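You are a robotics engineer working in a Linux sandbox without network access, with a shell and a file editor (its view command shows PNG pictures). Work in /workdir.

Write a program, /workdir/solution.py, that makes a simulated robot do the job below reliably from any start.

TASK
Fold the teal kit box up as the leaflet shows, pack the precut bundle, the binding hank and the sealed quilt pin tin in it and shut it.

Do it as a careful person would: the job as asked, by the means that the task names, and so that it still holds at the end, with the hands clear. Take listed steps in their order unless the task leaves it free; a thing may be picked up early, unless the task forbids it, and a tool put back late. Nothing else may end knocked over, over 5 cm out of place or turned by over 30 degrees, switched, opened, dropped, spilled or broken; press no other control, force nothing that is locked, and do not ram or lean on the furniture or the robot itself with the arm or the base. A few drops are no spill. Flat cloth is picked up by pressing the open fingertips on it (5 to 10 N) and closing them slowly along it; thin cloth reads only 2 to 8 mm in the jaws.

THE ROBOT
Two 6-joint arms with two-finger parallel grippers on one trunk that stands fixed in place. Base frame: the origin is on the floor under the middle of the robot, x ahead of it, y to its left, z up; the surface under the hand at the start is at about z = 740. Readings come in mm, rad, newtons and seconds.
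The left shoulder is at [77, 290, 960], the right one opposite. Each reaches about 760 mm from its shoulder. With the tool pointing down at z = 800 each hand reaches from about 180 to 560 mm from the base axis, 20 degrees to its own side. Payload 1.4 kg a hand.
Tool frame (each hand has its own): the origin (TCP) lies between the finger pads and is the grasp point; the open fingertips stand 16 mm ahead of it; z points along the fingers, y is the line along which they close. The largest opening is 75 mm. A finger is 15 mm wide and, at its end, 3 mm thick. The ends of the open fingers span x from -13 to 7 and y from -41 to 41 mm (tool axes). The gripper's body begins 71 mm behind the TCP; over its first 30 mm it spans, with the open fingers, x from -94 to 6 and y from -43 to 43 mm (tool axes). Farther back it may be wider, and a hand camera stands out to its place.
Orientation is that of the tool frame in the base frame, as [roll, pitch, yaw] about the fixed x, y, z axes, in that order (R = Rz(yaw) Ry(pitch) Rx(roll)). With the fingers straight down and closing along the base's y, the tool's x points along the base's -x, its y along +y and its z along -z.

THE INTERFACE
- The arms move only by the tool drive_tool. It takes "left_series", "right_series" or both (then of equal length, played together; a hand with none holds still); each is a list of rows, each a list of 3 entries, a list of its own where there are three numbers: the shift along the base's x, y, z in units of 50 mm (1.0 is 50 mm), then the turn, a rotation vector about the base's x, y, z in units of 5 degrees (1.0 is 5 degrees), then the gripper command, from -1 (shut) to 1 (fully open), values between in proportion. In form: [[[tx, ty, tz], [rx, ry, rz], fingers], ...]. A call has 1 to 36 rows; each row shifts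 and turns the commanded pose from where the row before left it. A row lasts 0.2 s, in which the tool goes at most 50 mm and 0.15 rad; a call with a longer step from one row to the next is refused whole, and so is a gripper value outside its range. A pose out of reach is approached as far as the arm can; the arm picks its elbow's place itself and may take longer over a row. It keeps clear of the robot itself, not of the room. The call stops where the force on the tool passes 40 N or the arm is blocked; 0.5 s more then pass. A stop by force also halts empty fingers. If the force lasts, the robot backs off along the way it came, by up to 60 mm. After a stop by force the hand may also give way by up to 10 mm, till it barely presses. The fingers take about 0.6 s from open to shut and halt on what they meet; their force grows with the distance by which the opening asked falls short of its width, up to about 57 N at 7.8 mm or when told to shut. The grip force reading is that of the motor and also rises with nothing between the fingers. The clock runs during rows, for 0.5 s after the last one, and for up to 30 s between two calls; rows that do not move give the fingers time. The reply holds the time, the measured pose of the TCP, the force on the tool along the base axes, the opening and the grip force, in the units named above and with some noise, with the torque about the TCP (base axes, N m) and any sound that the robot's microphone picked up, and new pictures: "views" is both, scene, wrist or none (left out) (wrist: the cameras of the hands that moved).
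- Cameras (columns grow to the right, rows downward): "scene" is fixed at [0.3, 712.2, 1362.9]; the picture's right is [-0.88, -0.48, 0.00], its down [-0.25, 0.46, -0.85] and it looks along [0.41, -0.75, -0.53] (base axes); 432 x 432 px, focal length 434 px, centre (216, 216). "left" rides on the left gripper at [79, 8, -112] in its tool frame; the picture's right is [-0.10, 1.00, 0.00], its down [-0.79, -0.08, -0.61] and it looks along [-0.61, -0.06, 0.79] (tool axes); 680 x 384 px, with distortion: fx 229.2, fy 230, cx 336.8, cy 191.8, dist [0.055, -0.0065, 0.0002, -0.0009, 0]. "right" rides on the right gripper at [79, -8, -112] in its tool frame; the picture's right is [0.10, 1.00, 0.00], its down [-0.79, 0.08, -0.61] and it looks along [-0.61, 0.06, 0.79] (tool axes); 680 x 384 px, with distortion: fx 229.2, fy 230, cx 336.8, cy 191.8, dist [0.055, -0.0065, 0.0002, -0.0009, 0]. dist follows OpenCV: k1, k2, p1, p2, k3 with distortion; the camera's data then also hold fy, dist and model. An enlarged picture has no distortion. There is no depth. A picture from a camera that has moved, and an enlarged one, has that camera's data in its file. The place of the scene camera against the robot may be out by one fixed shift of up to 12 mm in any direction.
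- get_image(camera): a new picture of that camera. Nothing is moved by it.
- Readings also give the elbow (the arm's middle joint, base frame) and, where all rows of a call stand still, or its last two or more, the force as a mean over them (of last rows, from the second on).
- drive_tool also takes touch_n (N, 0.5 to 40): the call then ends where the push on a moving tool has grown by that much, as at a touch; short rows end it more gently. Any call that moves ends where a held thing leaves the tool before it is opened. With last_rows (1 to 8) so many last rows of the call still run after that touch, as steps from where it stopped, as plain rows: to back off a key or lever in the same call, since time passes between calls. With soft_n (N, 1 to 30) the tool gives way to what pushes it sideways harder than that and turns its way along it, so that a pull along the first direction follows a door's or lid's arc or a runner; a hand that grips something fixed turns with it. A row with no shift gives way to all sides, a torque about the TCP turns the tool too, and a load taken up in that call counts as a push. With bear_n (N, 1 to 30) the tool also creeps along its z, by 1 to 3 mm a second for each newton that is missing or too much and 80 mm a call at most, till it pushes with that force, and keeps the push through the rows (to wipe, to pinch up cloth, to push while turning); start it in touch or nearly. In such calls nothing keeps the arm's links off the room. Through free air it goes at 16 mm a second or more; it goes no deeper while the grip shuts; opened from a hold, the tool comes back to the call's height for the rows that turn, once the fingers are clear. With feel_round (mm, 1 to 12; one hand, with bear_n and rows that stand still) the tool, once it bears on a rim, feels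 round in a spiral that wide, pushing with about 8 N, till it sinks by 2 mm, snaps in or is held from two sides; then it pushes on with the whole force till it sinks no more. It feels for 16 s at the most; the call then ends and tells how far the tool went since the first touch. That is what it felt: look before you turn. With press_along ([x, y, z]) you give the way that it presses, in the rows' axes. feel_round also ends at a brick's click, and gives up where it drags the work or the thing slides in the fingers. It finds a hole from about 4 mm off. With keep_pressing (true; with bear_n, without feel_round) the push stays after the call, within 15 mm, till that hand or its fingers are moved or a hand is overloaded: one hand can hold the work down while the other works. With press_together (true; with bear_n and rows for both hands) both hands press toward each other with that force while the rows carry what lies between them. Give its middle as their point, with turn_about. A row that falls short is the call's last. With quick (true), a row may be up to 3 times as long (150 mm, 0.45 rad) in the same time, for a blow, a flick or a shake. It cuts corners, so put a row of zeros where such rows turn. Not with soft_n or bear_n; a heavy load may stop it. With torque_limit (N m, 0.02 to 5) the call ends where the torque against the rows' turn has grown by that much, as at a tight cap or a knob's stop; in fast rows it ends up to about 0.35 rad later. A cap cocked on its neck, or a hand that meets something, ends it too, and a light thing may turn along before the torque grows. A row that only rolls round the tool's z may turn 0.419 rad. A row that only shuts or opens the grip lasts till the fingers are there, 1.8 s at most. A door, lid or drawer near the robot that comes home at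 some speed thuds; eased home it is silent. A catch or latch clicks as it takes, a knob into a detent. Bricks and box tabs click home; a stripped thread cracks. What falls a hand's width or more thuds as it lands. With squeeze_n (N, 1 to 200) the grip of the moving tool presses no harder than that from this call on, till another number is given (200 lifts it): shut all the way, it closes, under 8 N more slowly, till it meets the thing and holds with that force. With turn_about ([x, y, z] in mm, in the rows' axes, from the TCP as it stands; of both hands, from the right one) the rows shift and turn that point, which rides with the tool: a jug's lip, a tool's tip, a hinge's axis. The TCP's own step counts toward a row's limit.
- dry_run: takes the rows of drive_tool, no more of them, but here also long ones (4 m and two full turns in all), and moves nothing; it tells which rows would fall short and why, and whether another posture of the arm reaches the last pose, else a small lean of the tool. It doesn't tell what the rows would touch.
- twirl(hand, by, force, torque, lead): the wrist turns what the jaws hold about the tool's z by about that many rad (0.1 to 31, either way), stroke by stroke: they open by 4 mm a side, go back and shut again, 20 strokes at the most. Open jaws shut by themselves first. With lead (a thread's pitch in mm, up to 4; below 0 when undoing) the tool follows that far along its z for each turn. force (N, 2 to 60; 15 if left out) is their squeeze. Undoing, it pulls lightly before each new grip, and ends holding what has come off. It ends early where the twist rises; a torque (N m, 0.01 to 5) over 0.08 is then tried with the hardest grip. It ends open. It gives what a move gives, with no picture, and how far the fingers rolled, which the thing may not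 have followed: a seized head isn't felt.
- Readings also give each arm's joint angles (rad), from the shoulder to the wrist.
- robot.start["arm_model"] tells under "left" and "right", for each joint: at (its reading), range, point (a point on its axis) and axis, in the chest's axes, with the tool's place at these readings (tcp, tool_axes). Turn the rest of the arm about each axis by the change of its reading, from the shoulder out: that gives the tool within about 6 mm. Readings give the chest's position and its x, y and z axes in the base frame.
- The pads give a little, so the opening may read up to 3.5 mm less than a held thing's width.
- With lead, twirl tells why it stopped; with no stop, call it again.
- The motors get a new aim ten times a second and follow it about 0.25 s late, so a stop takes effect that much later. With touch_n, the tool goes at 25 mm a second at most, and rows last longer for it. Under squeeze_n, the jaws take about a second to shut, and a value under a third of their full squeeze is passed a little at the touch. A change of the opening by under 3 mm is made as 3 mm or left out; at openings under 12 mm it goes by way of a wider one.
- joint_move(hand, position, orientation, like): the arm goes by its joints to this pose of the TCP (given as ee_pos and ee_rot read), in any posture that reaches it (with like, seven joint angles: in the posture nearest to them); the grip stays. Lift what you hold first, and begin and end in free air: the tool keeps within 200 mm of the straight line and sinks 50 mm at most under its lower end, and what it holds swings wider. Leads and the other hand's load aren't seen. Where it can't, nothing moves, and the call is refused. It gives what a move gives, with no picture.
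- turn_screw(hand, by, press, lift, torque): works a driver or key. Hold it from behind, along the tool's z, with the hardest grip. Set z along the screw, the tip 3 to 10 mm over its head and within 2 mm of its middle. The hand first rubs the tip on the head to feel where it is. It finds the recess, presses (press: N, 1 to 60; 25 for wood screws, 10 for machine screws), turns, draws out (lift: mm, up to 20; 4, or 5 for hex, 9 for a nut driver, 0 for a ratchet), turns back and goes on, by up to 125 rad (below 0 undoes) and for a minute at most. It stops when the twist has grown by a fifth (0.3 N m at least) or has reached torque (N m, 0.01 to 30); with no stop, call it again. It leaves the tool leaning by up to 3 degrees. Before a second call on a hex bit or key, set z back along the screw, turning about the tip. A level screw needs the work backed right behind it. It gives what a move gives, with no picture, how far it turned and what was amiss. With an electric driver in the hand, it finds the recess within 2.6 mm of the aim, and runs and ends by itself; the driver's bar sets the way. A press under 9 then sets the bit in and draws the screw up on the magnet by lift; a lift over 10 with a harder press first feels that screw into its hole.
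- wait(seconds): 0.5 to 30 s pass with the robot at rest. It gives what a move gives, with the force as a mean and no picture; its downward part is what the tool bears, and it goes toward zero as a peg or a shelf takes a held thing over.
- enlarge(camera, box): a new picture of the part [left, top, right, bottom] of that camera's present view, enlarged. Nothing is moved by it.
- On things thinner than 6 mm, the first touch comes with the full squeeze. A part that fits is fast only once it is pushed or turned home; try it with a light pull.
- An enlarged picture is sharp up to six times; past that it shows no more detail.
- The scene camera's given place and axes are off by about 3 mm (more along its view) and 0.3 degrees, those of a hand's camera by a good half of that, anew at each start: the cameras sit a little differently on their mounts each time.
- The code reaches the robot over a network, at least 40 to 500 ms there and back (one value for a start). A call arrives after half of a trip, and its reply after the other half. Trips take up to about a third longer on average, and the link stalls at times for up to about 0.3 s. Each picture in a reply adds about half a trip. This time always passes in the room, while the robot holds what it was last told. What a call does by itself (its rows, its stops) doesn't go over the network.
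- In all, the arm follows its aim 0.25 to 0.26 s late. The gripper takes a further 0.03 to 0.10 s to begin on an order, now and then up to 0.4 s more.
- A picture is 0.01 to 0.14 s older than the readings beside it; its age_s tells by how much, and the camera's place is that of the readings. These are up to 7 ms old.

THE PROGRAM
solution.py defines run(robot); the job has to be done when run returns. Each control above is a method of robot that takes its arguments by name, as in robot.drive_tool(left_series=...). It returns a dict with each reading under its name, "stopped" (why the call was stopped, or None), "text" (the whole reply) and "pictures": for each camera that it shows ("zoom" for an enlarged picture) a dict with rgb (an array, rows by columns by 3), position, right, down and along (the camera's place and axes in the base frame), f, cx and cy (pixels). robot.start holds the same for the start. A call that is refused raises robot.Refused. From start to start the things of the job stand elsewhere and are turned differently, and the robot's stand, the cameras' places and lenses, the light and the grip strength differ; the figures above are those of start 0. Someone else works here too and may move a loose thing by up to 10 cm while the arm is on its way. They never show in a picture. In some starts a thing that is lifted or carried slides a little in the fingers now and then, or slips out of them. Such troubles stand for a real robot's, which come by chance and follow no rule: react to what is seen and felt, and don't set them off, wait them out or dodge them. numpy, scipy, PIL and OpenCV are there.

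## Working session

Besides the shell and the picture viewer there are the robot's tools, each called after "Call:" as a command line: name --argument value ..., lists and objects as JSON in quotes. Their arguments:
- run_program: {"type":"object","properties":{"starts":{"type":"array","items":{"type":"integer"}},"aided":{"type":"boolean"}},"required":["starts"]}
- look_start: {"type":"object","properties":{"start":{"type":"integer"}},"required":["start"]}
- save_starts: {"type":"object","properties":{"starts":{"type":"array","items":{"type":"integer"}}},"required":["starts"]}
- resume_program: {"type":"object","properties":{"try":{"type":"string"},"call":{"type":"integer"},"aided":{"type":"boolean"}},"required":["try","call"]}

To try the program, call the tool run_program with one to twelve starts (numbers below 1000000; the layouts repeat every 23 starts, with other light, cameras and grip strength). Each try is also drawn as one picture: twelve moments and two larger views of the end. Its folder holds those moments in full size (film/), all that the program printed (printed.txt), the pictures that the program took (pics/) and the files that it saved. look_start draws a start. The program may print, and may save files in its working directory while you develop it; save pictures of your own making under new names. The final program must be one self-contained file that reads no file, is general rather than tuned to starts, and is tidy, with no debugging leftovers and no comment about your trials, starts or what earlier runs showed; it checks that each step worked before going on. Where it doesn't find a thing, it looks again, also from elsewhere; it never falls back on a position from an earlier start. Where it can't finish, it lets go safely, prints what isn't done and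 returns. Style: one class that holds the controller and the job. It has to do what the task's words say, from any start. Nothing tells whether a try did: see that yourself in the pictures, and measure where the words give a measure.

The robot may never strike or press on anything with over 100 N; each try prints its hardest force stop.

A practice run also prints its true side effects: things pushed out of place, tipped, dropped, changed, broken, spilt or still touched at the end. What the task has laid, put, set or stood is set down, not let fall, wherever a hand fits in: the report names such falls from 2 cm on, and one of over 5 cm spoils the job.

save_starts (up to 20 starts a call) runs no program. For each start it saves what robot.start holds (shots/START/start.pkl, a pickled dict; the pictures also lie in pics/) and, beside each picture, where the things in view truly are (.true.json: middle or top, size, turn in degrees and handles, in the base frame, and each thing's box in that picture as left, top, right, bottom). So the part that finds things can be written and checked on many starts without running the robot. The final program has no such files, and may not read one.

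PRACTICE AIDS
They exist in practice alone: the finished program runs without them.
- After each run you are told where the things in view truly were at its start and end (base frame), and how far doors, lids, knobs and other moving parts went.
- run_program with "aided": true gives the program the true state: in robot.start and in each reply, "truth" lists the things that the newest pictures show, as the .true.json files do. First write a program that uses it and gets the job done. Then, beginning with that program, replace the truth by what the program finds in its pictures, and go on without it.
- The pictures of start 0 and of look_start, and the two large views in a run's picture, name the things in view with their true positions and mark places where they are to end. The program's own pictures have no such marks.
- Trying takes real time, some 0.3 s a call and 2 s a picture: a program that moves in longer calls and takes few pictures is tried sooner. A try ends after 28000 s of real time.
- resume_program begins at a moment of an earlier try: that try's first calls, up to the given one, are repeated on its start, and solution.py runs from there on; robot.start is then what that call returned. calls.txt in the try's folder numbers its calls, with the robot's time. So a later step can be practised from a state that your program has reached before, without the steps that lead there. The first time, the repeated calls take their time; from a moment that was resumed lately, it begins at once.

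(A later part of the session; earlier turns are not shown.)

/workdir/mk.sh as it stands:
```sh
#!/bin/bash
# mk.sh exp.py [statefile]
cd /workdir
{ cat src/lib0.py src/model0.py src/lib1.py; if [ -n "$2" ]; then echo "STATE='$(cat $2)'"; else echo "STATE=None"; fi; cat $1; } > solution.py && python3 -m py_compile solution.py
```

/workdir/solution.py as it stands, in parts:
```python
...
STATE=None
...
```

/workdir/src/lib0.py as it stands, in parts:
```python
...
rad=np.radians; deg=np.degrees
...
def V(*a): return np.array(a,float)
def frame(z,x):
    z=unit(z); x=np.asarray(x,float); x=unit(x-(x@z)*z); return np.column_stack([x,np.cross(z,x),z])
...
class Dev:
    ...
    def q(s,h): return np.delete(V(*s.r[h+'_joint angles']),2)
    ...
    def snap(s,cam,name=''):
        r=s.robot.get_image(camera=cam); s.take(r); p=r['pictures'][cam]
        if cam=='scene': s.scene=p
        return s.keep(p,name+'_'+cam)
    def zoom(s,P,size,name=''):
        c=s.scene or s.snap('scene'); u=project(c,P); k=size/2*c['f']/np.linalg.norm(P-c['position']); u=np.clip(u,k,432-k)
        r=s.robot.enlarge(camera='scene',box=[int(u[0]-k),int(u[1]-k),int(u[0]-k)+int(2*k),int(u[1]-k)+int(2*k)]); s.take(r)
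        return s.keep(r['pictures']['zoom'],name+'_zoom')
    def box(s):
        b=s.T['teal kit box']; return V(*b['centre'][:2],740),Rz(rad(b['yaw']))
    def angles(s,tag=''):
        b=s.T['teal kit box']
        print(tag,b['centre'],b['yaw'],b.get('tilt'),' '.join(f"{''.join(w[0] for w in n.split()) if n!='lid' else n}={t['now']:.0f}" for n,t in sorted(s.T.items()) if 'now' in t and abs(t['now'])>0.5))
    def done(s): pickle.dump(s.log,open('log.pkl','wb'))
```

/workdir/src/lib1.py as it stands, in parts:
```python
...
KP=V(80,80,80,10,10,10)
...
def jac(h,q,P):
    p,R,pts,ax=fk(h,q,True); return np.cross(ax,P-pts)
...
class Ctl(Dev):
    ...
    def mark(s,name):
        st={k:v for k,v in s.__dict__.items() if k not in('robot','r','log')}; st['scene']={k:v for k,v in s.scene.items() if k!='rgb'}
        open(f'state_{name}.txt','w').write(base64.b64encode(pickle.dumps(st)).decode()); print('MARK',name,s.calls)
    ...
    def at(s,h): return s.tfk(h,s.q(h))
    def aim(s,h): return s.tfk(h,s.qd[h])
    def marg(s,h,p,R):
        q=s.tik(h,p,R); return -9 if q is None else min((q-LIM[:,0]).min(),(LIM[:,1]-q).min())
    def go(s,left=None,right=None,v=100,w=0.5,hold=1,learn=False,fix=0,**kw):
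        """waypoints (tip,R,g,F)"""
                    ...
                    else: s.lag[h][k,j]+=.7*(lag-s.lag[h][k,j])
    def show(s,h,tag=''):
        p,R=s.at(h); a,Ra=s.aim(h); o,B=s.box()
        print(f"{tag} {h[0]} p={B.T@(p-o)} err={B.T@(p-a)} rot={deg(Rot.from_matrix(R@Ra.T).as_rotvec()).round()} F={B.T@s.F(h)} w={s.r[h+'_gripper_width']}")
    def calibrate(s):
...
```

Call:
run_program --starts '[19]' --aided true

```text
start 19: the program ran to its end; ended at 98 s after 55 calls; force stops 0; side effects: kit box is still touched; picture: runs/011_start19/film.png
truly, at the start (base frame, mm): teal kit box middle [463.0, -45.0, 741.0], turned -81.0 degrees; precut bundle middle [567.0, -341.0, 749.0], turned 65.0 degrees; teal kit box inside top [466.0, -44.0, 743.0], turned -81.0 degrees; binding hank middle [555.0, 411.0, 748.0], turned -178.0 degrees; sealed quilt pin tin middle [630.0, -224.0, 748.0], turned -167.0 degrees; teal kit box left front ear middle [357.0, 61.0, 741.0], turned to -0.0 degrees (shut 90.0, open 0.0); teal kit box left wall top middle [437.0, 113.0, 741.0], turned to 0.0 degrees (shut 90.0, open 0.0); teal kit box left inner wall middle [432.0, 144.0, 741.0], turned to 0.0 degrees (shut 90.0, open 0.0); teal kit box left outer wall middle [442.0, 81.0, 741.0], turned to -0.0 degrees (shut 90.0, open 0.0); teal kit box right front ear middle [396.0, -178.0, 741.0], turned to -0.0 degrees (shut 90.0, open 0.0); teal kit box front wall middle [376.0, -59.0, 741.0], turned to 0.0 degrees (shut 90.0, open 0.0); teal kit box left back ear middle [529.0, 88.0, 741.0], turned to 0.0 degrees (shut 90.0, open 0.0); teal kit box right outer wall middle [483.0, -171.0, 741.0], turned to -0.0 degrees (shut 90.0, open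 0.0); teal kit box right wall top middle [488.0, -203.0, 741.0], turned to 0.0 degrees (shut 90.0, open 0.0); teal kit box right inner wall middle [493.0, -234.0, 741.0], turned to 0.0 degrees (shut 90.0, open 0.0); teal kit box back wall middle [550.0, -31.0, 741.0], turned to -0.0 degrees (shut 90.0, open 0.0)
truly, at the end (base frame, mm): teal kit box middle [463.0, -45.0, 741.0], turned -81.0 degrees; precut bundle middle [567.0, -341.0, 749.0], turned 65.0 degrees; teal kit box inside top [466.0, -44.0, 743.0], turned -81.0 degrees; binding hank middle [555.0, 411.0, 748.0], turned -178.0 degrees; sealed quilt pin tin middle [630.0, -224.0, 748.0], turned -167.0 degrees; teal kit box right outer wall middle [483.0, -171.0, 741.0], turned to 0.0 degrees (shut 90.0, open 0.0); teal kit box left front ear middle [357.0, 61.0, 742.0], turned to -0.0 degrees (shut 90.0, open 0.0); teal kit box right wall top middle [488.0, -203.0, 741.0], turned to -0.0 degrees (shut 90.0, open 0.0); teal kit box right back ear middle [568.0, -150.0, 741.0], turned to 0.0 degrees (shut 90.0, open 0.0); teal kit box right inner wall middle [493.0, -234.0, 741.0], turned to -0.0 degrees (shut 90.0, open 0.0); teal kit box front wall middle [376.0, -59.0, 742.0], turned to 0.0 degrees (shut 90.0, open 0.0); teal kit box right front ear middle [396.0, -178.0, 741.0], turned to 0.0 degrees (shut 90.0, open 0.0); teal kit box back wall middle [550.0, -31.0, 741.0], turned to 0.0 degrees (shut 90.0, open 0.0); teal kit box left outer wall middle [442.0, 81.0, 742.0], turned to -0.0 degrees (shut 90.0, open 0.0); teal kit box left wall top middle [437.0, 113.0, 741.0], turned to -0.0 degrees (shut 90.0, open 0.0); teal kit box right lid wing middle [653.0, -124.0, 741.0], turned to 0.0 degrees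 (shut 90.0, open 0.0)
truly, parts that move: teal kit box left front ear turns from 90 (shut) to 0 (open) degrees: -0 at the start, -0 to -0 on the way, -0 at the end; teal kit box left wall top turns from 90 (shut) to 0 (open) degrees: 0 at the start, 0 to 0 on the way, -0 at the end; teal kit box left inner wall turns from 90 (shut) to 0 (open) degrees: 0 at the start, 0 to 0 on the way, 0 at the end; teal kit box left outer wall turns from 90 (shut) to 0 (open) degrees: -0 at the start, -0 to -0 on the way, -0 at the end; teal kit box right front ear turns from 90 (shut) to 0 (open) degrees: -0 at the start, -0 to -0 on the way, 0 at the end; teal kit box front wall turns from 90 (shut) to 0 (open) degrees: 0 at the start, 0 to 0 on the way, 0 at the end; teal kit box left back ear turns from 90 (shut) to 0 (open) degrees: 0 at the start, 0 to 0 on the way, 0 at the end; teal kit box right outer wall turns from 90 (shut) to 0 (open) degrees: -0 at the start, -0 to -0 on the way, 0 at the end
p=[ -69.8 -135.2    9.7] err=[ 0.2 -0.2 -0.3] rot=[-0.  0.  0.] F=[ 4.6  3.4 -2.3] w=0.0
 r p=[85.4 21.8 11.1] err=[ 0.4  1.8 -0.9] rot=[ 0. -0. -0.] F=[ 0.6  9.7 -3.4] w=0.0
8 l p=[ -69.1 -133.8    6.9] err=[ 0.9  1.2 -1.1] rot=[-0. -0.  0.] F=[-2.7 -1.4  2.4] w=0.0
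8 r p=[85.  19.5  8.8] err=[-0.  -0.5 -2.2] rot=[-0.  0. -0.] F=[ 0.2 -2.2  2.8] w=0.0
6 l p=[ -70.4 -134.5    4.2] err=[-0.4  0.5 -1.8] rot=[0. 0. 0.] F=[-3.  -2.2  1.8] w=0.0
6 r p=[86.  18.2  5.6] err=[ 1.  -1.8 -3.4] rot=[-0.  0. -0.] F=[ 0.4 -4.3  2.5] w=0.0
4 l p=[ -69.9 -134.3    4.2] err=[0.1 0.7 0.2] rot=[-0.  0.  0.] F=[-0.7 -0.9  3.3] w=0.0
4 r p=[85.  18.2  5.4] err=[ 0.  -1.8 -1.6] rot=[-0.  0. -0.] F=[ 0.2 -5.4  2.3] w=0.0
2 l p=[ -70.6 -134.7    2.3] err=[-0.6  0.3  0.3] rot=[0. 0. 0.] F=[-0.6 -0.9  2.2] w=0.0
2 r p=[85.1 17.5  3.4] err=[ 0.1 -2.5 -1.6] rot=[-0.  1. -0.] F=[ 0.1 -3.8  2.7] w=0.0
0 l p=[ -69.3 -133.9    2.2] err=[0.7 1.1 2.2] rot=[-0.  0.  0.] F=[-1.  -0.5  2.6] w=0.0
0 r p=[85.1 18.   3.4] err=[ 0.1 -2.   0.4] rot=[-0.  1. -0.] F=[ 1.5 -3.6  3.8] w=0.0
-2 l p=[ -69.4 -134.    -1.3] err=[0.6 1.  0.7] rot=[-0.  0.  0.] F=[-0.6 -0.6  3. ] w=0.0
-2 r p=[85.1 18.   3.4] err=[ 0.1 -2.   2.4] rot=[-0.  1. -0.] F=[ 0.9 -3.6  4.3] w=0.0
-4 l p=[ -68.7 -133.5   -2.2] err=[1.3 1.5 1.8] rot=[-0. -0.  0.] F=[-1.1 -0.3  2.2] w=0.0
-4 r p=[85.1 17.4  2.7] err=[ 0.1 -2.6  3.7] rot=[-0.  1. -0.] F=[ 1.6 -6.6  4.8] w=0.0
-6 l p=[ -68.9 -133.7   -4.9] err=[1.1 1.3 1.1] rot=[-0.  0.  0.] F=[-0.9 -0.2  3.1] w=0.0
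-6 r p=[85.1 17.5  2.5] err=[ 0.1 -2.5  5.5] rot=[-0.  1. -0.] F=[-0.3 -4.   6.4] w=0.0
-8 l p=[ -69.9 -134.2   -8. ] err=[ 0.1  0.8 -0. ] rot=[0. 0. 0.] F=[ 0.  -0.5  2.5] w=0.0
-8 r p=[84.9 17.5  2.5] err=[-0.1 -2.5  7.5] rot=[-0.  1. -0.] F=[ 1.5 -4.9  6.7] w=0.0
2 l p=[ -71.4 -136.3   -4.3] err=[-1.4 -1.3 -4.3] rot=[0. 0. 0.] F=[-0.6 -1.2  3.3] w=0.0
2 r p=[85.5 16.6  2.3] err=[ 0.5 -3.4 -0.7] rot=[-0.  1. -0.] F=[1.  0.8 3.9] w=0.0
4 l p=[ -73.4 -137.5   -8.1] err=[-3.4 -2.5 -8.1] rot=[1. 1. 0.] F=[-0.8 -0.3  2.3] w=0.0
4 r p=[86.1 17.4  2.5] err=[ 1.1 -2.6 -0.5] rot=[-1.  1. -0.] F=[ 1.4 -1.5  6.6] w=0.0
8 l p=[ -78.1 -140.2  -17.7] err=[ -8.1  -5.2 -17.7] rot=[2. 1. 0.] F=[0.8 0.1 2.3] w=0.0
8 r p=[86.8 16.8  2.1] err=[ 1.8 -3.2 -0.9] rot=[-1.  0. -0.] F=[ 1.4  1.2 11.3] w=0.0
12 l p=[ -83.4 -142.9  -26.8] err=[-13.4  -7.9 -26.8] rot=[2. 2. 0.] F=[0.4 0.3 1.8] w=0.0
12 r p=[87.1 16.9  2. ] err=[ 2.1 -3.1 -1. ] rot=[-1.  0. -0.] F=[-0.1 -1.2 15. ] w=0.0
MARK touch 55
```

```bash
cd /workdir; head -5 runs/011_start19/printed.txt; cat > src/e5.py <<'E'
def run(robot):
    d=Ctl(robot,STATE)
    o,B=d.box(); X,Y,Z=B.T
    def P(x,y,z): return o+B@V(x,y,z)
    d.go(left=(P(-70,-140,20),None,None,Z*0),right=(None,None,None,-Z*10),learn=True)
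    d.go(left=[(P(-30,-126,20),),(P(-30,-126,8),)],learn=True,fix=1); d.show('left')
    d.go(left=(P(-30,-126,0),None,None,-Z*1),v=20); d.show('left')
    d.go(left=(P(-30,-118,0),None,None,-Z*.5+Y*3),v=20); d.show('left')
    d.snap('left'); d.angles()
    for a in [5,10,20,30,45,60,75,90]:
        d.go(left=(P(-30,-59-59*np.cos(rad(a)),(56*np.sin(rad(a)) if a<50 else 40)),None,None,(Y*np.cos(rad(a))-Z*np.sin(rad(a)))*(3 if a<40 else 0)),v=30); d.show('left',a)
        d.snap('left'); d.angles()
    d.zoom(P(-50,-100,20),200)
    d.go(left=(P(-30,-135,45),),v=30); d.snap('left'); d.angles()
    d.mark('a');d.done()
E
./mk.sh src/e5.py runs/011_start19/state_touch.txt
```

```text
left 7 [ 0.5 -1.3  1.5 -3.7  0.7  1.1] [-8.6  0.5 -1.8 -1.1  0.7 -1.3] rms [0.5 0.9 0.5 0.4 0.3 0.6] lag [[-3.0, -27.0, -25.0, -12.0, -11.0, -11.0], [4.0, 26.0, 9.0, 12.0, 16.0, 6.0]]
right 8 [-0.6 -0.8  1.6 -6.   0.7 -3.8] [-18.9  11.6   0.5  -0.6  -1.   -0.9] rms [0.4 0.7 0.7 0.4 0.9 1. ] lag [[-4.0, -28.0, -17.0, -15.0, -13.0, -11.0], [6.0, 23.0, 16.0, 11.0, 11.0, 8.0]]
MARK cal 35
 l p=[ -70.  -135.8   38.3] err=[ 0.  -0.8 -1.7] rot=[0. 0. 0.] F=[-6.9 -2.9  0.2] w=0.0
 r p=[86.5 19.  38.9] err=[ 1.5 -1.  -1.1] rot=[-0.  0. -0.] F=[  2.  -10.6   0.3] w=0.0
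```

Call:
resume_program --try "011_start19" --call 55 --aided true

```text
start 19: the program ran to its end; ended at 122 s after 25 calls; force stops 0; side effects: kit box is still touched; picture: runs/012_start19/film.png
truly, at the start (base frame, mm): teal kit box middle [463.0, -45.0, 741.0], turned -81.0 degrees; precut bundle middle [567.0, -341.0, 749.0], turned 65.0 degrees; teal kit box inside top [466.0, -44.0, 743.0], turned -81.0 degrees; binding hank middle [555.0, 411.0, 748.0], turned -178.0 degrees; sealed quilt pin tin middle [630.0, -224.0, 748.0], turned -167.0 degrees; teal kit box left front ear middle [357.0, 61.0, 741.0], turned to -0.0 degrees (shut 90.0, open 0.0); teal kit box left wall top middle [437.0, 113.0, 741.0], turned to 0.0 degrees (shut 90.0, open 0.0); teal kit box left inner wall middle [432.0, 144.0, 741.0], turned to 0.0 degrees (shut 90.0, open 0.0); teal kit box left outer wall middle [442.0, 81.0, 741.0], turned to -0.0 degrees (shut 90.0, open 0.0); teal kit box right front ear middle [396.0, -178.0, 741.0], turned to -0.0 degrees (shut 90.0, open 0.0); teal kit box front wall middle [376.0, -59.0, 741.0], turned to 0.0 degrees (shut 90.0, open 0.0); teal kit box left back ear middle [529.0, 88.0, 741.0], turned to 0.0 degrees (shut 90.0, open 0.0); teal kit box right outer wall middle [483.0, -171.0, 741.0], turned to -0.0 degrees (shut 90.0, open 0.0); teal kit box right wall top middle [488.0, -203.0, 741.0], turned to 0.0 degrees (shut 90.0, open 0.0); teal kit box right inner wall middle [493.0, -234.0, 741.0], turned to 0.0 degrees (shut 90.0, open 0.0); teal kit box back wall middle [550.0, -31.0, 741.0], turned to -0.0 degrees (shut 90.0, open 0.0)
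truly, at the end (base frame, mm): teal kit box middle [465.0, -44.0, 741.0], turned -82.0 degrees; precut bundle middle [567.0, -341.0, 749.0], turned 65.0 degrees; teal kit box inside top [469.0, -44.0, 743.0], turned -82.0 degrees; binding hank middle [555.0, 411.0, 748.0], turned -178.0 degrees; sealed quilt pin tin middle [630.0, -224.0, 748.0], turned -167.0 degrees; teal kit box right outer wall middle [483.0, -171.0, 742.0], turned to 0.0 degrees (shut 90.0, open 0.0); teal kit box right wall top middle [488.0, -203.0, 742.0], turned to -0.0 degrees (shut 90.0, open 0.0); teal kit box right back ear middle [568.0, -152.0, 742.0], turned to 0.0 degrees (shut 90.0, open 0.0); teal kit box front wall middle [378.0, -57.0, 742.0], turned to 1.0 degrees (shut 90.0, open 0.0); teal kit box right inner wall middle [492.0, -234.0, 742.0], turned to -0.0 degrees (shut 90.0, open 0.0); teal kit box right front ear middle [397.0, -176.0, 742.0], turned to 0.0 degrees (shut 90.0, open 0.0); teal kit box back wall middle [553.0, -32.0, 741.0], turned to -0.0 degrees (shut 90.0, open 0.0); teal kit box left front ear middle [362.0, 63.0, 742.0], turned to -0.0 degrees (shut 90.0, open 0.0); teal kit box right lid wing middle [655.0, -127.0, 742.0], turned to 0.0 degrees (shut 90.0, open 0.0); teal kit box left outer wall middle [447.0, 82.0, 741.0], turned to -0.0 degrees (shut 90.0, open 0.0); teal kit box lid middle [638.0, -20.0, 741.0], turned to 0.0 degrees (shut 90.0, open 0.0)
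truly, parts that move: teal kit box left front ear turns from 90 (shut) to 0 (open) degrees: -0 at the start, -0 to -0 on the way, -0 at the end; teal kit box left wall top turns from 90 (shut) to 0 (open) degrees: 0 at the start, 0 to 0 on the way, 0 at the end; teal kit box left inner wall turns from 90 (shut) to 0 (open) degrees: 0 at the start, 0 to 0 on the way, 0 at the end; teal kit box left outer wall turns from 90 (shut) to 0 (open) degrees: -0 at the start, -0 to -0 on the way, -0 at the end; teal kit box right front ear turns from 90 (shut) to 0 (open) degrees: -0 at the start, -0 to -0 on the way, 0 at the end; teal kit box front wall turns from 90 (shut) to 0 (open) degrees: 0 at the start, 0 to 1 on the way, 1 at the end; teal kit box left back ear turns from 90 (shut) to 0 (open) degrees: 0 at the start, 0 to 0 on the way, 0 at the end; teal kit box right outer wall turns from 90 (shut) to 0 (open) degrees: -0 at the start, -0 to -0 on the way, 0 at the end
 l p=[ -28.9 -124.6    8.5] err=[1.1 1.4 0.5] rot=[-0. -0.  0.] F=[ 0.2  1.  -3.4] w=0.0
 l p=[ -27.9 -124.7    2.2] err=[2.1 1.3 2.2] rot=[-0. -0.  0.] F=[-1.6  0.3  6. ] w=0.0
 l p=[ -27.8 -113.2    2.7] err=[2.2 4.8 2.7] rot=[-0. -1.  0.] F=[-8.8 -7.9  3.1] w=0.0
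 [463.0, -45.0, 741.0] -81.0 0 
5 l p=[ -27.1 -113.5    4. ] err=[ 0.1  6.9 -0.8] rot=[ 0. -2.  0.] F=[-1.2 -2.9 -2.9] w=0.0
 [465.0, -44.0, 742.0] -82.0 0 fw=1
10 l p=[ -27.6 -112.4    5.9] err=[-0.3  7.3 -3.9] rot=[ 1. -2.  0.] F=[ 0.2 -1.7 -3.7] w=0.0
 [465.0, -44.0, 741.0] -82.0 0 fw=1
20 l p=[ -27.1 -101.5   16.4] err=[ 0.2 15.6 -2.7] rot=[ 0. -3.  0.] F=[ 0.4 -0.4 -3.4] w=0.0
 [465.0, -44.0, 741.0] -82.0 0 fw=1
30 l p=[ -28.5 -100.4   23.3] err=[-1.2 12.3 -4.7] rot=[ 1. -3.  0.] F=[ 1.1 -1.2 -3.3] w=0.0
 [465.0, -44.0, 741.0] -82.0 0 fw=1
45 l p=[ -29.1 -107.4   35.9] err=[-1.6 -4.  -3.7] rot=[ 1.  0. -0.] F=[ 1.6 -0.3 -3.3] w=0.0
 [465.0, -44.0, 741.0] -82.0 0 fw=1
60 l p=[-29.  -94.4  40. ] err=[-1.3 -3.3 -0. ] rot=[ 0.  0. -0.] F=[-8.4 -6.   1.5] w=0.0
 [465.0, -44.0, 741.0] -82.0 0 fw=1
75 l p=[-29.1 -80.   39.8] err=[-1.1 -3.1 -0.2] rot=[ 0. -0. -0.] F=[-8.3 -6.4  1.5] w=0.0
 [465.0, -44.0, 741.0] -82.0 0 fw=1
90 l p=[-27.6 -63.8  39.4] err=[ 0.7 -2.1 -0.6] rot=[ 0.  0. -0.] F=[-8.  -7.7  0.5] w=0.0
 [465.0, -44.0, 741.0] -82.0 0 fw=1
 [465.0, -44.0, 741.0] -82.0 0 fw=1
MARK a 80
```

```bash
cd /workdir; python3 - <<'E'
from PIL import Image
import glob
fs=sorted(glob.glob('runs/012_start19/p*_left.png'))[:4]
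W=Image.new('RGB',(1400,500))
for i,f in enumerate(fs): W.paste(Image.open(f).crop((300,110,370,210)).resize((350,500),Image.BICUBIC).point(lambda v:255*(v/255)**.6),(350*i,0))
W.save('tmp/a.png')
E
```

```text
(no output)
```

View /workdir/tmp/a.png

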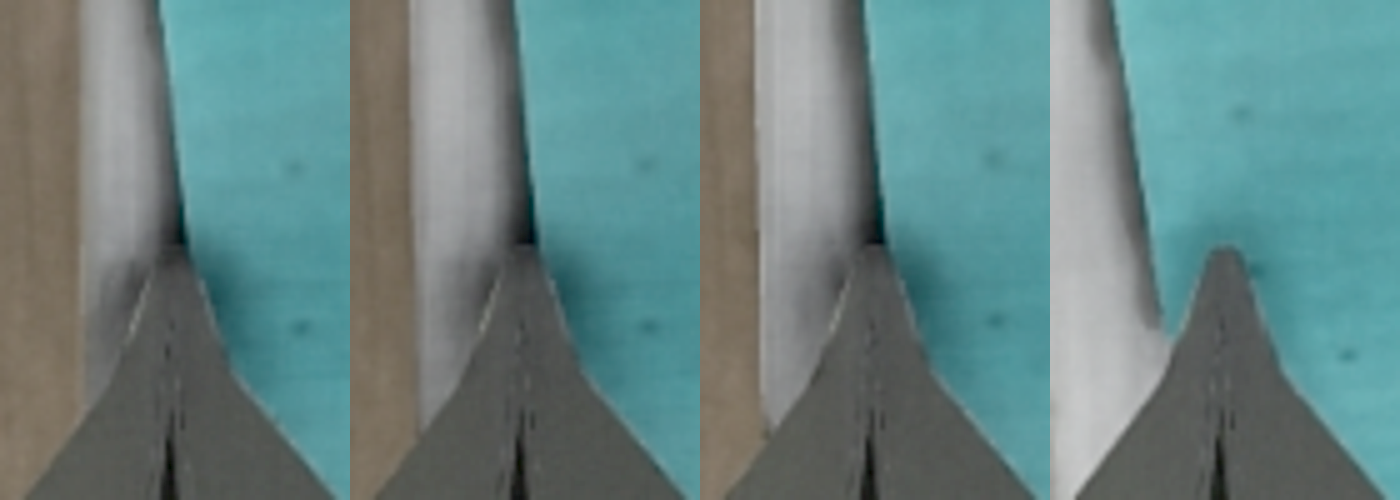

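```bash
cd /workdir; cat > src/e5.py <<'E'
def run(robot):
    d=Ctl(robot,STATE)
    o,B=d.box(); X,Y,Z=B.T
    def P(x,y,z): return o+B@V(x,y,z)
    d.go(left=[(P(-120,0,30),),(P(-120,0,8),)],right=(None,None,None,-Z*3),learn=True)
    d.go(left=(P(-120,0,3),None,None,-Z*3)); d.show('left');d.show('right')
    d.go(left=(P(-120,-50,3),),right=(P(85,-30,3),),v=40); d.show('left');d.show('right')
    d.snap('left'); d.angles()
    d.go(right=(d.at('right')[0],None,None,-Z*8),left=(P(-120,-50,30),None,None,Z*0))
    o,B=d.box(); X,Y,Z=B.T
    Rl=frame(-Z+.6*Y+.3*X,-X)
    d.go(left=[(P(-60,-135,30),Rl),(P(-60,-135,-15),)],learn=True); d.show('left')
    d.go(left=(P(-60,-105,-12),),v=30); d.show('left')
    d.mark('under')
    def arc(a,r=45): a=rad(a); return P(-60,-59-r*np.cos(a)-3*np.sin(a),1.5+r*np.sin(a)-3*np.cos(a))
    a0=0
    for a in [15,30,60,90,110,130,150]:
        d.go(left=[(arc(b),) for b in np.linspace(a0,a,5)],v=40); d.show('left',a)
        d.snap('left'); d.angles('held')
        a0=max(-8,a-50)
        d.go(left=[(arc(b),) for b in np.linspace(a,a0,5)],v=40)
        d.snap('left'); d.angles('free')
        if a==90: d.zoom(P(-50,-60,20),300)
    d.r=robot.wait(seconds=20); d.calls+=1; d.snap('left'); d.angles('free')
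    d.mark('a');d.done()
E
./mk.sh src/e5.py runs/012_start19/state_a.txt
```

```text
(no output)
```

Call:
resume_program --try "012_start19" --call 80 --aided true

```text
start 19: the program ran to its end; ended at 194 s after 38 calls; force stops 0; side effects: kit box is still touched; picture: runs/013_start19/film.png
truly, at the start (base frame, mm): teal kit box middle [463.0, -45.0, 741.0], turned -81.0 degrees; precut bundle middle [567.0, -341.0, 749.0], turned 65.0 degrees; teal kit box inside top [466.0, -44.0, 743.0], turned -81.0 degrees; binding hank middle [555.0, 411.0, 748.0], turned -178.0 degrees; sealed quilt pin tin middle [630.0, -224.0, 748.0], turned -167.0 degrees; teal kit box left front ear middle [357.0, 61.0, 741.0], turned to -0.0 degrees (shut 90.0, open 0.0); teal kit box left wall top middle [437.0, 113.0, 741.0], turned to 0.0 degrees (shut 90.0, open 0.0); teal kit box left inner wall middle [432.0, 144.0, 741.0], turned to 0.0 degrees (shut 90.0, open 0.0); teal kit box left outer wall middle [442.0, 81.0, 741.0], turned to -0.0 degrees (shut 90.0, open 0.0); teal kit box right front ear middle [396.0, -178.0, 741.0], turned to -0.0 degrees (shut 90.0, open 0.0); teal kit box front wall middle [376.0, -59.0, 741.0], turned to 0.0 degrees (shut 90.0, open 0.0); teal kit box left back ear middle [529.0, 88.0, 741.0], turned to 0.0 degrees (shut 90.0, open 0.0); teal kit box right outer wall middle [483.0, -171.0, 741.0], turned to -0.0 degrees (shut 90.0, open 0.0); teal kit box right wall top middle [488.0, -203.0, 741.0], turned to 0.0 degrees (shut 90.0, open 0.0); teal kit box right inner wall middle [493.0, -234.0, 741.0], turned to 0.0 degrees (shut 90.0, open 0.0); teal kit box back wall middle [550.0, -31.0, 741.0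], turned to -0.0 degrees (shut 90.0, open 0.0)
truly, at the end (base frame, mm): teal kit box middle [451.0, -46.0, 741.0], turned -86.0 degrees; precut bundle middle [567.0, -341.0, 749.0], turned 65.0 degrees; teal kit box inside top [455.0, -45.0, 743.0], turned -86.0 degrees; binding hank middle [555.0, 411.0, 748.0], turned -178.0 degrees; sealed quilt pin tin middle [630.0, -224.0, 748.0], turned -167.0 degrees; teal kit box right outer wall middle [460.0, -173.0, 742.0], turned to 0.4 degrees (shut 90.0, open 0.0); teal kit box right wall top middle [462.0, -205.0, 742.0], turned to 0.1 degrees (shut 90.0, open 0.0); teal kit box front wall middle [364.0, -51.0, 742.0], turned to 0.7 degrees (shut 90.0, open 0.0); teal kit box left front ear middle [357.0, 69.0, 742.0], turned to 0.2 degrees (shut 90.0, open 0.0); teal kit box right front ear middle [373.0, -172.0, 742.0], turned to 0.6 degrees (shut 90.0, open 0.0); teal kit box right back ear middle [546.0, -161.0, 742.0], turned to 0.6 degrees (shut 90.0, open 0.0); teal kit box right inner wall middle [464.0, -237.0, 742.0], turned to 0.0 degrees (shut 90.0, open 0.0); teal kit box left outer wall middle [443.0, 82.0, 742.0], turned to 0.5 degrees (shut 90.0, open 0.0); teal kit box back wall middle [539.0, -40.0, 741.0], turned to -0.0 degrees (shut 90.0, open 0.0); teal kit box left wall top middle [441.0, 114.0, 742.0], turned to 0.0 degrees (shut 90.0, open 0.0); teal kit box left inner wall middle [439.0, 146.0, 742.0], turned to -0.2 degrees (shut 90.0, open 0.0)
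truly, parts that move: teal kit box left front ear turns from 90 (shut) to 0 (open) degrees: -0 at the start, -0 to 0.2 on the way, 0.2 at the end; teal kit box left wall top turns from 90 (shut) to 0 (open) degrees: 0 at the start, 0 to 0.1 on the way, 0 at the end; teal kit box left inner wall turns from 90 (shut) to 0 (open) degrees: 0 at the start, -0.2 to 0 on the way, -0.2 at the end; teal kit box left outer wall turns from 90 (shut) to 0 (open) degrees: -0 at the start, -0 to 0.5 on the way, 0.5 at the end; teal kit box right front ear turns from 90 (shut) to 0 (open) degrees: -0 at the start, -0 to 5.9 on the way, 0.6 at the end; teal kit box front wall turns from 90 (shut) to 0 (open) degrees: 0 at the start, 0 to 4.6 on the way, 0.7 at the end; teal kit box left back ear turns from 90 (shut) to 0 (open) degrees: 0 at the start, 0 to 0 on the way, 0 at the end; teal kit box right outer wall turns from 90 (shut) to 0 (open) degrees: -0 at the start, -0 to 6.6 on the way, 0.4 at the end
 l p=[-117.8    0.7    4.7] err=[2.2 0.7 1.7] rot=[-0. -0. -0.] F=[-1.7 -1.9  6.1] w=0.0
 r p=[88.1 18.6  3.1] err=[ 2.7 -0.8  0.1] rot=[-0.  0. -0.] F=[ 0.2  2.1 -1.5] w=0.0
 l p=[-117.4  -11.2    4.6] err=[ 1.6 11.7  1.6] rot=[ 0. -3. -0.] F=[ 4.3  7.3 -0.4] w=0.0
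 r p=[89.1 -0.2  3. ] err=[2.7 6.3 0. ] rot=[ 0. -1. -0.] F=[ 1.4  7.9 -1.2] w=0.0
 [440.0, -46.0, 741.0] -81.0 0 fw=1
 l p=[ -61.2 -137.9  -16.6] err=[-1.2 -2.9 -1.6] rot=[ 0.  1. -0.] F=[-0.6 -0.9  2.9] w=0.0
 l p=[ -60.6 -108.9  -14.6] err=[-0.6 -3.9 -2.6] rot=[ 0.  0. -0.] F=[-3.5 -3.1  3.1] w=0.0
MARK under 87
15 l p=[ -60.8 -109.2    5. ] err=[ 0.2 -6.1 -5.3] rot=[-0.  1. -1.] F=[ 1.5 -1.3 -5.9] w=0.0
held [440.0, -47.0, 750.0] -81.0 5 fw=4 rbe=4 rfe=4 row=5
free [440.0, -46.0, 741.0] -81.0 0 fw=2 rbe=1 rfe=1 row=1
30 l p=[ -60.9 -111.5   14.8] err=[-1.4 -9.2 -6.6] rot=[-0.  2. -1.] F=[ 0.3 -2.7 -6.1] w=0.0
held [442.0, -47.0, 753.0] -82.0 7 bw=1 fw=5 rbe=6 rfe=6 row=7
free [443.0, -46.0, 741.0] -82.0 0 rbe=1 rfe=1 row=1
60 l p=[ -53.8 -106.    37.7] err=[-0.6 -6.  -1.3] rot=[-0.  1. -1.] F=[ 0.9 -0.8 -2.9] w=0.0
held [451.0, -46.0, 742.0] -86.0 0 fw=1 rbe=1 rfe=1 rlw=1
free [451.0, -46.0, 741.0] -86.0 0 fw=1 rbe=1 rfe=1 rlw=1
90 l p=[-56.7 -80.   46.6] err=[-1.6 -2.1  0.1] rot=[ 0. -0.  0.] F=[ 0.5 -1.5 -3. ] w=0.0
held [451.0, -46.0, 741.0] -86.0 0 fw=1 rbe=1 rfe=1 rlw=1
free [451.0, -46.0, 741.0] -86.0 0 fw=1 rbe=1 rfe=1 rlw=1
110 l p=[-59.  -66.3  41.9] err=[-2.5 -3.9 -2.9] rot=[0. 0. 0.] F=[-4.3 -3.4  1.7] w=0.0
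held [451.0, -46.0, 741.0] -86.0 0 fw=1 rbe=1 rfe=1 rlw=1
free [451.0, -46.0, 741.0] -86.0 0 fw=1 rbe=1 rfe=1 rlw=1
130 l p=[-60.1 -53.1  34.4] err=[-2.4 -4.6 -3.5] rot=[ 0.  0. -0.] F=[-4.7 -5.   2.4] w=0.0
held [451.0, -46.0, 741.0] -86.0 0 fw=1 rbe=1 rfe=1 rlw=1
free [451.0, -46.0, 741.0] -86.0 0 fw=1 rbe=1 rfe=1 rlw=1
150 l p=[-60.8 -41.3  25.1] err=[-2.2 -3.7 -1.5] rot=[1. 0. 0.] F=[-3.5 -4.4  2.8] w=0.0
held [451.0, -46.0, 741.0] -86.0 0 fw=1 rbe=1 rfe=1 rlw=1
free [451.0, -46.0, 741.0] -86.0 0 fw=1 rbe=1 rfe=1 rlw=1
free [451.0, -46.0, 741.0] -86.0 0 fw=1 rbe=1 rfe=1 rlw=1
MARK a 118
```

```bash
cd /workdir; cat > src/e5.py <<'E'
def run(robot):
    d=Ctl(robot,STATE)
    o,B=d.box(); X,Y,Z=B.T
    def P(x,y,z): return o+B@V(x,y,z)
    Rr=frame(-Z-.6*X,X)
    d.go(right=(d.at('right')[0]+Z*20,None,None,Z*0),learn=True)
    d.go(right=[(P(10,-20,20),Rr),(P(10,-20,8),)],learn=True)
    d.go(right=(P(10,-20,3),None,None,-Z*12)); d.show('right')
    def arc(a,r=40): a=rad(a); return P(-60,-59-r*np.cos(a)-3*np.sin(a),1.5+r*np.sin(a)-3*np.cos(a))
    a0=0
    for a in [25,45,70,100,120]:
        d.go(left=[(arc(b),) for b in np.linspace(a0,a,5)],v=40); d.show('left',a)
        d.snap('right'); d.angles('held')
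        if a==100: d.zoom(P(-20,-60,20),300)
        a0=max(-8,a-70)
        d.go(left=[(arc(b),) for b in np.linspace(a,a0,5)],v=40)
        d.snap('right'); d.angles('free')
    d.r=robot.wait(seconds=20); d.calls+=1; d.snap('right'); d.angles('free')
    d.mark('a');d.done()
E
./mk.sh src/e5.py runs/013_start19/state_under.txt
```

```text
(no output)
```

Call:
resume_program --try "013_start19" --call 87 --aided true

```text
start 19: the program ran to its end; ended at 192 s after 26 calls; force stops 0; side effects: kit box is still touched; picture: runs/014_start19/film.png
truly, at the start (base frame, mm): teal kit box middle [463.0, -45.0, 741.0], turned -81.0 degrees; precut bundle middle [567.0, -341.0, 749.0], turned 65.0 degrees; teal kit box inside top [466.0, -44.0, 743.0], turned -81.0 degrees; binding hank middle [555.0, 411.0, 748.0], turned -178.0 degrees; sealed quilt pin tin middle [630.0, -224.0, 748.0], turned -167.0 degrees; teal kit box left front ear middle [357.0, 61.0, 741.0], turned to -0.0 degrees (shut 90.0, open 0.0); teal kit box left wall top middle [437.0, 113.0, 741.0], turned to 0.0 degrees (shut 90.0, open 0.0); teal kit box left inner wall middle [432.0, 144.0, 741.0], turned to 0.0 degrees (shut 90.0, open 0.0); teal kit box left outer wall middle [442.0, 81.0, 741.0], turned to -0.0 degrees (shut 90.0, open 0.0); teal kit box right front ear middle [396.0, -178.0, 741.0], turned to -0.0 degrees (shut 90.0, open 0.0); teal kit box front wall middle [376.0, -59.0, 741.0], turned to 0.0 degrees (shut 90.0, open 0.0); teal kit box left back ear middle [529.0, 88.0, 741.0], turned to 0.0 degrees (shut 90.0, open 0.0); teal kit box right outer wall middle [483.0, -171.0, 741.0], turned to -0.0 degrees (shut 90.0, open 0.0); teal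 kit box right wall top middle [488.0, -203.0, 741.0], turned to 0.0 degrees (shut 90.0, open 0.0); teal kit box right inner wall middle [493.0, -234.0, 741.0], turned to 0.0 degrees (shut 90.0, open 0.0); teal kit box back wall middle [550.0, -31.0, 741.0], turned to -0.0 degrees (shut 90.0, open 0.0)
truly, at the end (base frame, mm): teal kit box middle [445.0, -47.0, 741.0], turned -82.0 degrees; precut bundle middle [567.0, -341.0, 749.0], turned 65.0 degrees; teal kit box inside top [449.0, -46.0, 743.0], turned -82.0 degrees; binding hank middle [555.0, 411.0, 748.0], turned -178.0 degrees; sealed quilt pin tin middle [630.0, -224.0, 748.0], turned -167.0 degrees; teal kit box front wall middle [358.0, -58.0, 741.0], turned to 0.0 degrees (shut 90.0, open 0.0); teal kit box left front ear middle [342.0, 62.0, 742.0], turned to 0.0 degrees (shut 90.0, open 0.0); teal kit box right outer wall middle [462.0, -173.0, 742.0], turned to 0.0 degrees (shut 90.0, open 0.0); teal kit box back wall middle [532.0, -35.0, 742.0], turned to 0.0 degrees (shut 90.0, open 0.0); teal kit box right front ear middle [375.0, -178.0, 742.0], turned to 0.0 degrees (shut 90.0, open 0.0); teal kit box left outer wall middle [427.0, 80.0, 742.0], turned to 0.0 degrees (shut 90.0, open 0.0); teal kit box right wall top middle [466.0, -205.0, 742.0], turned to -0.0 degrees (shut 90.0, open 0.0); teal kit box left wall top middle [423.0, 112.0, 742.0], turned to 0.1 degrees (shut 90.0, open 0.0); teal kit box right back ear middle [547.0, -155.0, 742.0], turned to 0.0 degrees (shut 90.0, open 0.0); teal kit box left inner wall middle [419.0, 143.0, 742.0], turned to -0.0 degrees (shut 90.0, open 0.0); teal kit box right inner wall middle [471.0, -236.0, 742.0], turned to -0.0 degrees (shut 90.0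, open 0.0)
truly, parts that move: teal kit box left front ear turns from 90 (shut) to 0 (open) degrees: -0 at the start, -0 to -0 on the way, 0 at the end; teal kit box left wall top turns from 90 (shut) to 0 (open) degrees: 0 at the start, 0 to 0.1 on the way, 0.1 at the end; teal kit box left inner wall turns from 90 (shut) to 0 (open) degrees: 0 at the start, 0 to 0 on the way, -0 at the end; teal kit box left outer wall turns from 90 (shut) to 0 (open) degrees: -0 at the start, -0 to -0 on the way, 0 at the end; teal kit box right front ear turns from 90 (shut) to 0 (open) degrees: -0 at the start, -0 to -0 on the way, 0 at the end; teal kit box front wall turns from 90 (shut) to 0 (open) degrees: 0 at the start, 0 to 10.8 on the way, 0 at the end; teal kit box left back ear turns from 90 (shut) to 0 (open) degrees: 0 at the start, 0 to 0 on the way, 0 at the end; teal kit box right outer wall turns from 90 (shut) to 0 (open) degrees: -0 at the start, -0 to -0 on the way, 0 at the end
 r p=[ 11.9 -22.8   4.6] err=[ 3.2 -1.   1.6] rot=[-1. -0. -0.] F=[ 1.1 -1.7 17.2] w=0.0
25 l p=[ -62.6 -112.4    5.3] err=[ -1.3 -14.  -10.3] rot=[ 0.  3. -1.] F=[ 0.7 -1.9 -7.5] w=0.0
held [442.0, -47.0, 741.0] -81.0 0 fw=9
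free [442.0, -47.0, 741.0] -81.0 0 
45 l p=[ -63.5 -112.8   12.9] err=[ -3.5 -18.6 -14.7] rot=[ 0.  4. -1.] F=[ 1.5 -3.8 -6.3] w=0.0
held [444.0, -47.0, 741.0] -82.0 0 fw=11
free [445.0, -47.0, 741.0] -82.0 0 
70 l p=[-61.8 -83.9  37.4] err=[-1.5 -2.5 -0.7] rot=[ 0. -0.  0.] F=[ 0.6 -0.9 -3.9] w=0.0
held [445.0, -47.0, 741.0] -82.0 0 
free [445.0, -47.0, 741.0] -82.0 0 
100 l p=[-62.1 -64.3  37.9] err=[-1.4 -3.5 -3.5] rot=[ 1.  0. -0.] F=[-4.5 -2.9  1.4] w=0.0
held [445.0, -47.0, 741.0] -82.0 0 
free [445.0, -47.0, 741.0] -82.0 0 
120 l p=[-62.3 -49.8  34.6] err=[-1.4 -2.4 -3.1] rot=[ 1.  0. -0.] F=[-4.1 -3.6  1.7] w=0.0
held [445.0, -47.0, 741.0] -82.0 0 
free [445.0, -47.0, 741.0] -82.0 0 
free [445.0, -47.0, 741.0] -82.0 0 
MARK a 113
```

```bash
cd /workdir; python3 - <<'E'
s=open('/workdir/src/lib1.py').read()
s=s.replace("    def show(s,h,tag=''):\n","""    def servo(s,h,way,lim=10,gain=.8,v=40,tol=2.5,tries=2,tag=None,mask=None):
        for k,wp in enumerate(way):
            wp=tuple(wp)+(None,)*(3-len(wp))
            for t in range(tries):
                s.go(**{h:wp+(s.Fd[h],)},v=v,hold=0) if t==0 else s.go(**{h:wp+(F,)},v=v,hold=0)
                p,R=s.at(h); a=s.aim(h)[0]; J=jac(h,s.q(h),p); C=J.T@(J/KP[:,None])/1000; e=a-p
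                if np.linalg.norm(e)<tol: break
                F=s.Fd[h]+gain*np.linalg.solve(C,e); F*=min(1,lim/np.linalg.norm(F))
            if tag is not None: s.show(h,f'{tag}{k}')
    def show(s,h,tag=''):
""")
s=s.replace("F={B.T@s.F(h)} w=","Fd={B.T@s.Fd[h]} w=")
open('/workdir/src/lib1.py','w').write(s)
E
cat > src/e5.py <<'E'
def run(robot):
    d=Ctl(robot,STATE)
    o,B=d.box(); X,Y,Z=B.T
    def P(x,y,z): return o+B@V(x,y,z)
    Rr=frame(-Z-.6*X,X)
    d.go(right=(d.at('right')[0]+Z*20,None,None,Z*0),learn=True)
    d.go(right=[(P(15,-25,20),Rr),(P(15,-25,8),)],learn=True)
    d.go(right=(P(15,-25,3),None,None,-Z*18)); d.show('right')
    Rl=frame(-Z+.9*Y+.5*X,-X); print(d.marg('left',P(-60,-100,0),Rl))
    d.go(left=(P(-60,-106,-10),Rl))
    def arc(a,r=40): a=rad(a); return P(-60,-59-r*np.cos(a)-3*np.sin(a),1.5+r*np.sin(a)-3*np.cos(a))
    a0=-10
    for a in [15,30,45,70,100,125]:
        d.servo('left',[(arc(b),) for b in np.linspace(a0,a,2+(a-a0)//12)[1:]],tries=3); d.show('left',a)
        d.snap('right'); d.angles('held')
        if a==100: d.zoom(P(-20,-60,20),300)
        a0=max(-10,a-70)
        d.go(left=[(arc(b),None,None,Z*0) for b in np.linspace(a-10,a0,5)],v=40)
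        d.snap('right'); d.angles('free')
    d.r=robot.wait(seconds=20); d.calls+=1; d.snap('right'); d.angles('free')
    d.mark('a');d.done()
E
./mk.sh src/e5.py runs/013_start19/state_under.txt
```

```text
(no output)
```

Call:
resume_program --try "013_start19" --call 87 --aided true

```text
start 19: the program ran to its end; ended at 265 s after 119 calls; force stops 0; side effects: kit box is still touched; picture: runs/015_start19/film.png
truly, at the start (base frame, mm): teal kit box middle [463.0, -45.0, 741.0], turned -81.0 degrees; precut bundle middle [567.0, -341.0, 749.0], turned 65.0 degrees; teal kit box inside top [466.0, -44.0, 743.0], turned -81.0 degrees; binding hank middle [555.0, 411.0, 748.0], turned -178.0 degrees; sealed quilt pin tin middle [630.0, -224.0, 748.0], turned -167.0 degrees; teal kit box left front ear middle [357.0, 61.0, 741.0], turned to -0.0 degrees (shut 90.0, open 0.0); teal kit box left wall top middle [437.0, 113.0, 741.0], turned to 0.0 degrees (shut 90.0, open 0.0); teal kit box left inner wall middle [432.0, 144.0, 741.0], turned to 0.0 degrees (shut 90.0, open 0.0); teal kit box left outer wall middle [442.0, 81.0, 741.0], turned to -0.0 degrees (shut 90.0, open 0.0); teal kit box right front ear middle [396.0, -178.0, 741.0], turned to -0.0 degrees (shut 90.0, open 0.0); teal kit box front wall middle [376.0, -59.0, 741.0], turned to 0.0 degrees (shut 90.0, open 0.0); teal kit box left back ear middle [529.0, 88.0, 741.0], turned to 0.0 degrees (shut 90.0, open 0.0); teal kit box right outer wall middle [483.0, -171.0, 741.0], turned to -0.0 degrees (shut 90.0, open 0.0); teal kit box right wall top middle [488.0, -203.0, 741.0], turned to 0.0 degrees (shut 90.0, open 0.0); teal kit box right inner wall middle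 [493.0, -234.0, 741.0], turned to 0.0 degrees (shut 90.0, open 0.0); teal kit box back wall middle [550.0, -31.0, 741.0], turned to -0.0 degrees (shut 90.0, open 0.0)
truly, at the end (base frame, mm): teal kit box middle [455.0, -48.0, 741.0], turned -87.0 degrees; precut bundle middle [567.0, -341.0, 749.0], turned 65.0 degrees; teal kit box inside top [459.0, -48.0, 743.0], turned -87.0 degrees; binding hank middle [555.0, 411.0, 748.0], turned -178.0 degrees; sealed quilt pin tin middle [630.0, -224.0, 748.0], turned -167.0 degrees; teal kit box front wall middle [378.0, -52.0, 764.0], turned to 50.3 degrees (shut 90.0, open 0.0); teal kit box left front ear middle [373.0, 69.0, 763.0], turned to -0.0 degrees (shut 90.0, open 0.0); teal kit box right front ear middle [384.0, -173.0, 763.0], turned to -0.0 degrees (shut 90.0, open 0.0); teal kit box right outer wall middle [461.0, -176.0, 742.0], turned to 0.1 degrees (shut 90.0, open 0.0); teal kit box back wall middle [543.0, -44.0, 742.0], turned to 0.0 degrees (shut 90.0, open 0.0); teal kit box right wall top middle [463.0, -208.0, 742.0], turned to -0.0 degrees (shut 90.0, open 0.0); teal kit box left outer wall middle [450.0, 79.0, 742.0], turned to 0.1 degrees (shut 90.0, open 0.0); teal kit box right back ear middle [547.0, -165.0, 742.0], turned to 0.0 degrees (shut 90.0, open 0.0); teal kit box left wall top middle [448.0, 111.0, 742.0], turned to 0.1 degrees (shut 90.0, open 0.0); teal kit box right inner wall middle [464.0, -240.0, 742.0], turned to -0.0 degrees (shut 90.0, open 0.0); teal kit box left inner wall middle [447.0, 143.0, 742.0], turned to -0.0 degrees (shut 90.0, open 0.0)
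truly, parts that move: teal kit box left front ear turns from 90 (shut) to 0 (open) degrees: -0 at the start, -0 to -0 on the way, -0 at the end; teal kit box left wall top turns from 90 (shut) to 0 (open) degrees: 0 at the start, 0 to 0.1 on the way, 0.1 at the end; teal kit box left inner wall turns from 90 (shut) to 0 (open) degrees: 0 at the start, 0 to 0 on the way, -0 at the end; teal kit box left outer wall turns from 90 (shut) to 0 (open) degrees: -0 at the start, -0 to 0.1 on the way, 0.1 at the end; teal kit box right front ear turns from 90 (shut) to 0 (open) degrees: -0 at the start, -0 to -0 on the way, -0 at the end; teal kit box front wall turns from 90 (shut) to 0 (open) degrees: 0 at the start, 0 to 94 on the way, 50.3 at the end; teal kit box left back ear turns from 90 (shut) to 0 (open) degrees: 0 at the start, 0 to 0 on the way, 0 at the end; teal kit box right outer wall turns from 90 (shut) to 0 (open) degrees: -0 at the start, -0 to 0.1 on the way, 0.1 at the end
 r p=[ 19.1 -30.1   2.9] err=[ 5.4 -3.3 -0.1] rot=[-1.  0.  0.] Fd=[  0.   0. -18.] w=0.0
0.8141187679504149
15 l p=[ -65.4 -103.1    6.6] err=[-3.9 -1.9 -2.4] rot=[0. 0. 1.] Fd=[1.3 5.1 3.3] w=0.0
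held [443.0, -47.0, 741.0] -82.0 0 fw=19
free [443.0, -47.0, 741.0] -82.0 0 fw=4
30 l p=[ -61.2 -100.5   18.9] err=[-1.5 -1.5  0. ] rot=[-0.  0.  0.] Fd=[-0.5  2.4  4. ] w=0.0
held [443.0, -47.0, 741.0] -82.0 0 fw=30
free [443.0, -47.0, 741.0] -82.0 0 fw=12
45 l p=[-61.3 -94.5  27.9] err=[-1.3 -0.3  0.2] rot=[-0. -0.  1.] Fd=[-0.1  3.5  2.6] w=0.0
held [444.0, -47.0, 741.0] -82.0 0 fw=41
free [444.0, -47.0, 741.0] -82.0 0 fw=19
70 l p=[-59.6 -82.   38.8] err=[ 0.6 -1.6  0.8] rot=[-1. -1.  0.] Fd=[-0.2  3.7  2.1] w=0.0
held [444.0, -47.0, 741.0] -82.0 0 fw=58
free [444.0, -47.0, 741.0] -82.0 0 fw=27
100 l p=[-62.7 -69.9  39.4] err=[-4.7  0.1 -2. ] rot=[ 0. -0.  1.] Fd=[1.1 6.  0.8] w=0.0
held [451.0, -47.0, 741.0] -85.0 0 fw=73
free [451.0, -47.0, 741.0] -85.0 0 fw=38
125 l p=[-58.4 -55.6  38.6] err=[0.  3.8 2.6] rot=[-0. -1.  1.] Fd=[ 0.7  5.8 -1.7] w=0.0
held [455.0, -48.0, 741.0] -87.0 0 fw=94
free [455.0, -48.0, 741.0] -87.0 0 fw=50
free [455.0, -48.0, 741.0] -87.0 0 fw=50
MARK a 206
```

```bash
cd /workdir
cat > src/e5.py <<'E'
def run(robot):
    d=Ctl(robot,STATE)
    o,B=d.box(); X,Y,Z=B.T
    def P(x,y,z): return o+B@V(x,y,z)
    Rr=frame(-Z-.6*X,X)
    d.go(right=(d.at('right')[0]+Z*20,None,None,Z*0),learn=True)
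    d.go(right=[(P(40,20,20),Rr),(P(40,20,8),)],learn=True)
    d.go(right=(P(40,20,3),None,None,-Z*20)); d.show('right')
    def arc(a,r=45): a=rad(a); return P(-30,-59-r*np.cos(a)-3*np.sin(a),1.5+r*np.sin(a)-3*np.cos(a))
    d.go(left=[(P(-30,-115,25),),(arc(45),)])
    a0=45
    for a,wait in [(95,0),(95,30),(120,0),(140,0),(160,0),(175,0)]:
        d.servo('left',[(arc(b),) for b in np.linspace(a0,a,2+(a-a0)//14)[1:]],tries=2); d.show('left',a)
        if wait: d.r=robot.wait(seconds=wait); d.calls+=1
        d.snap('right'); d.angles('held')
        if a==160: d.zoom(P(-20,-60,20),300)
        a0=a-80
        d.go(left=[(arc(b),None,None,Z*0) for b in np.linspace(a-10,a0,5)],v=40)
        d.snap('right'); d.angles('free')
        o,B=d.box()
    d.r=robot.wait(seconds=20); d.calls+=1; d.snap('right'); d.angles('free')
    d.mark('a');d.done()
E
./mk.sh src/e5.py runs/015_start19/state_a.txt
```

```text
(no output)
```

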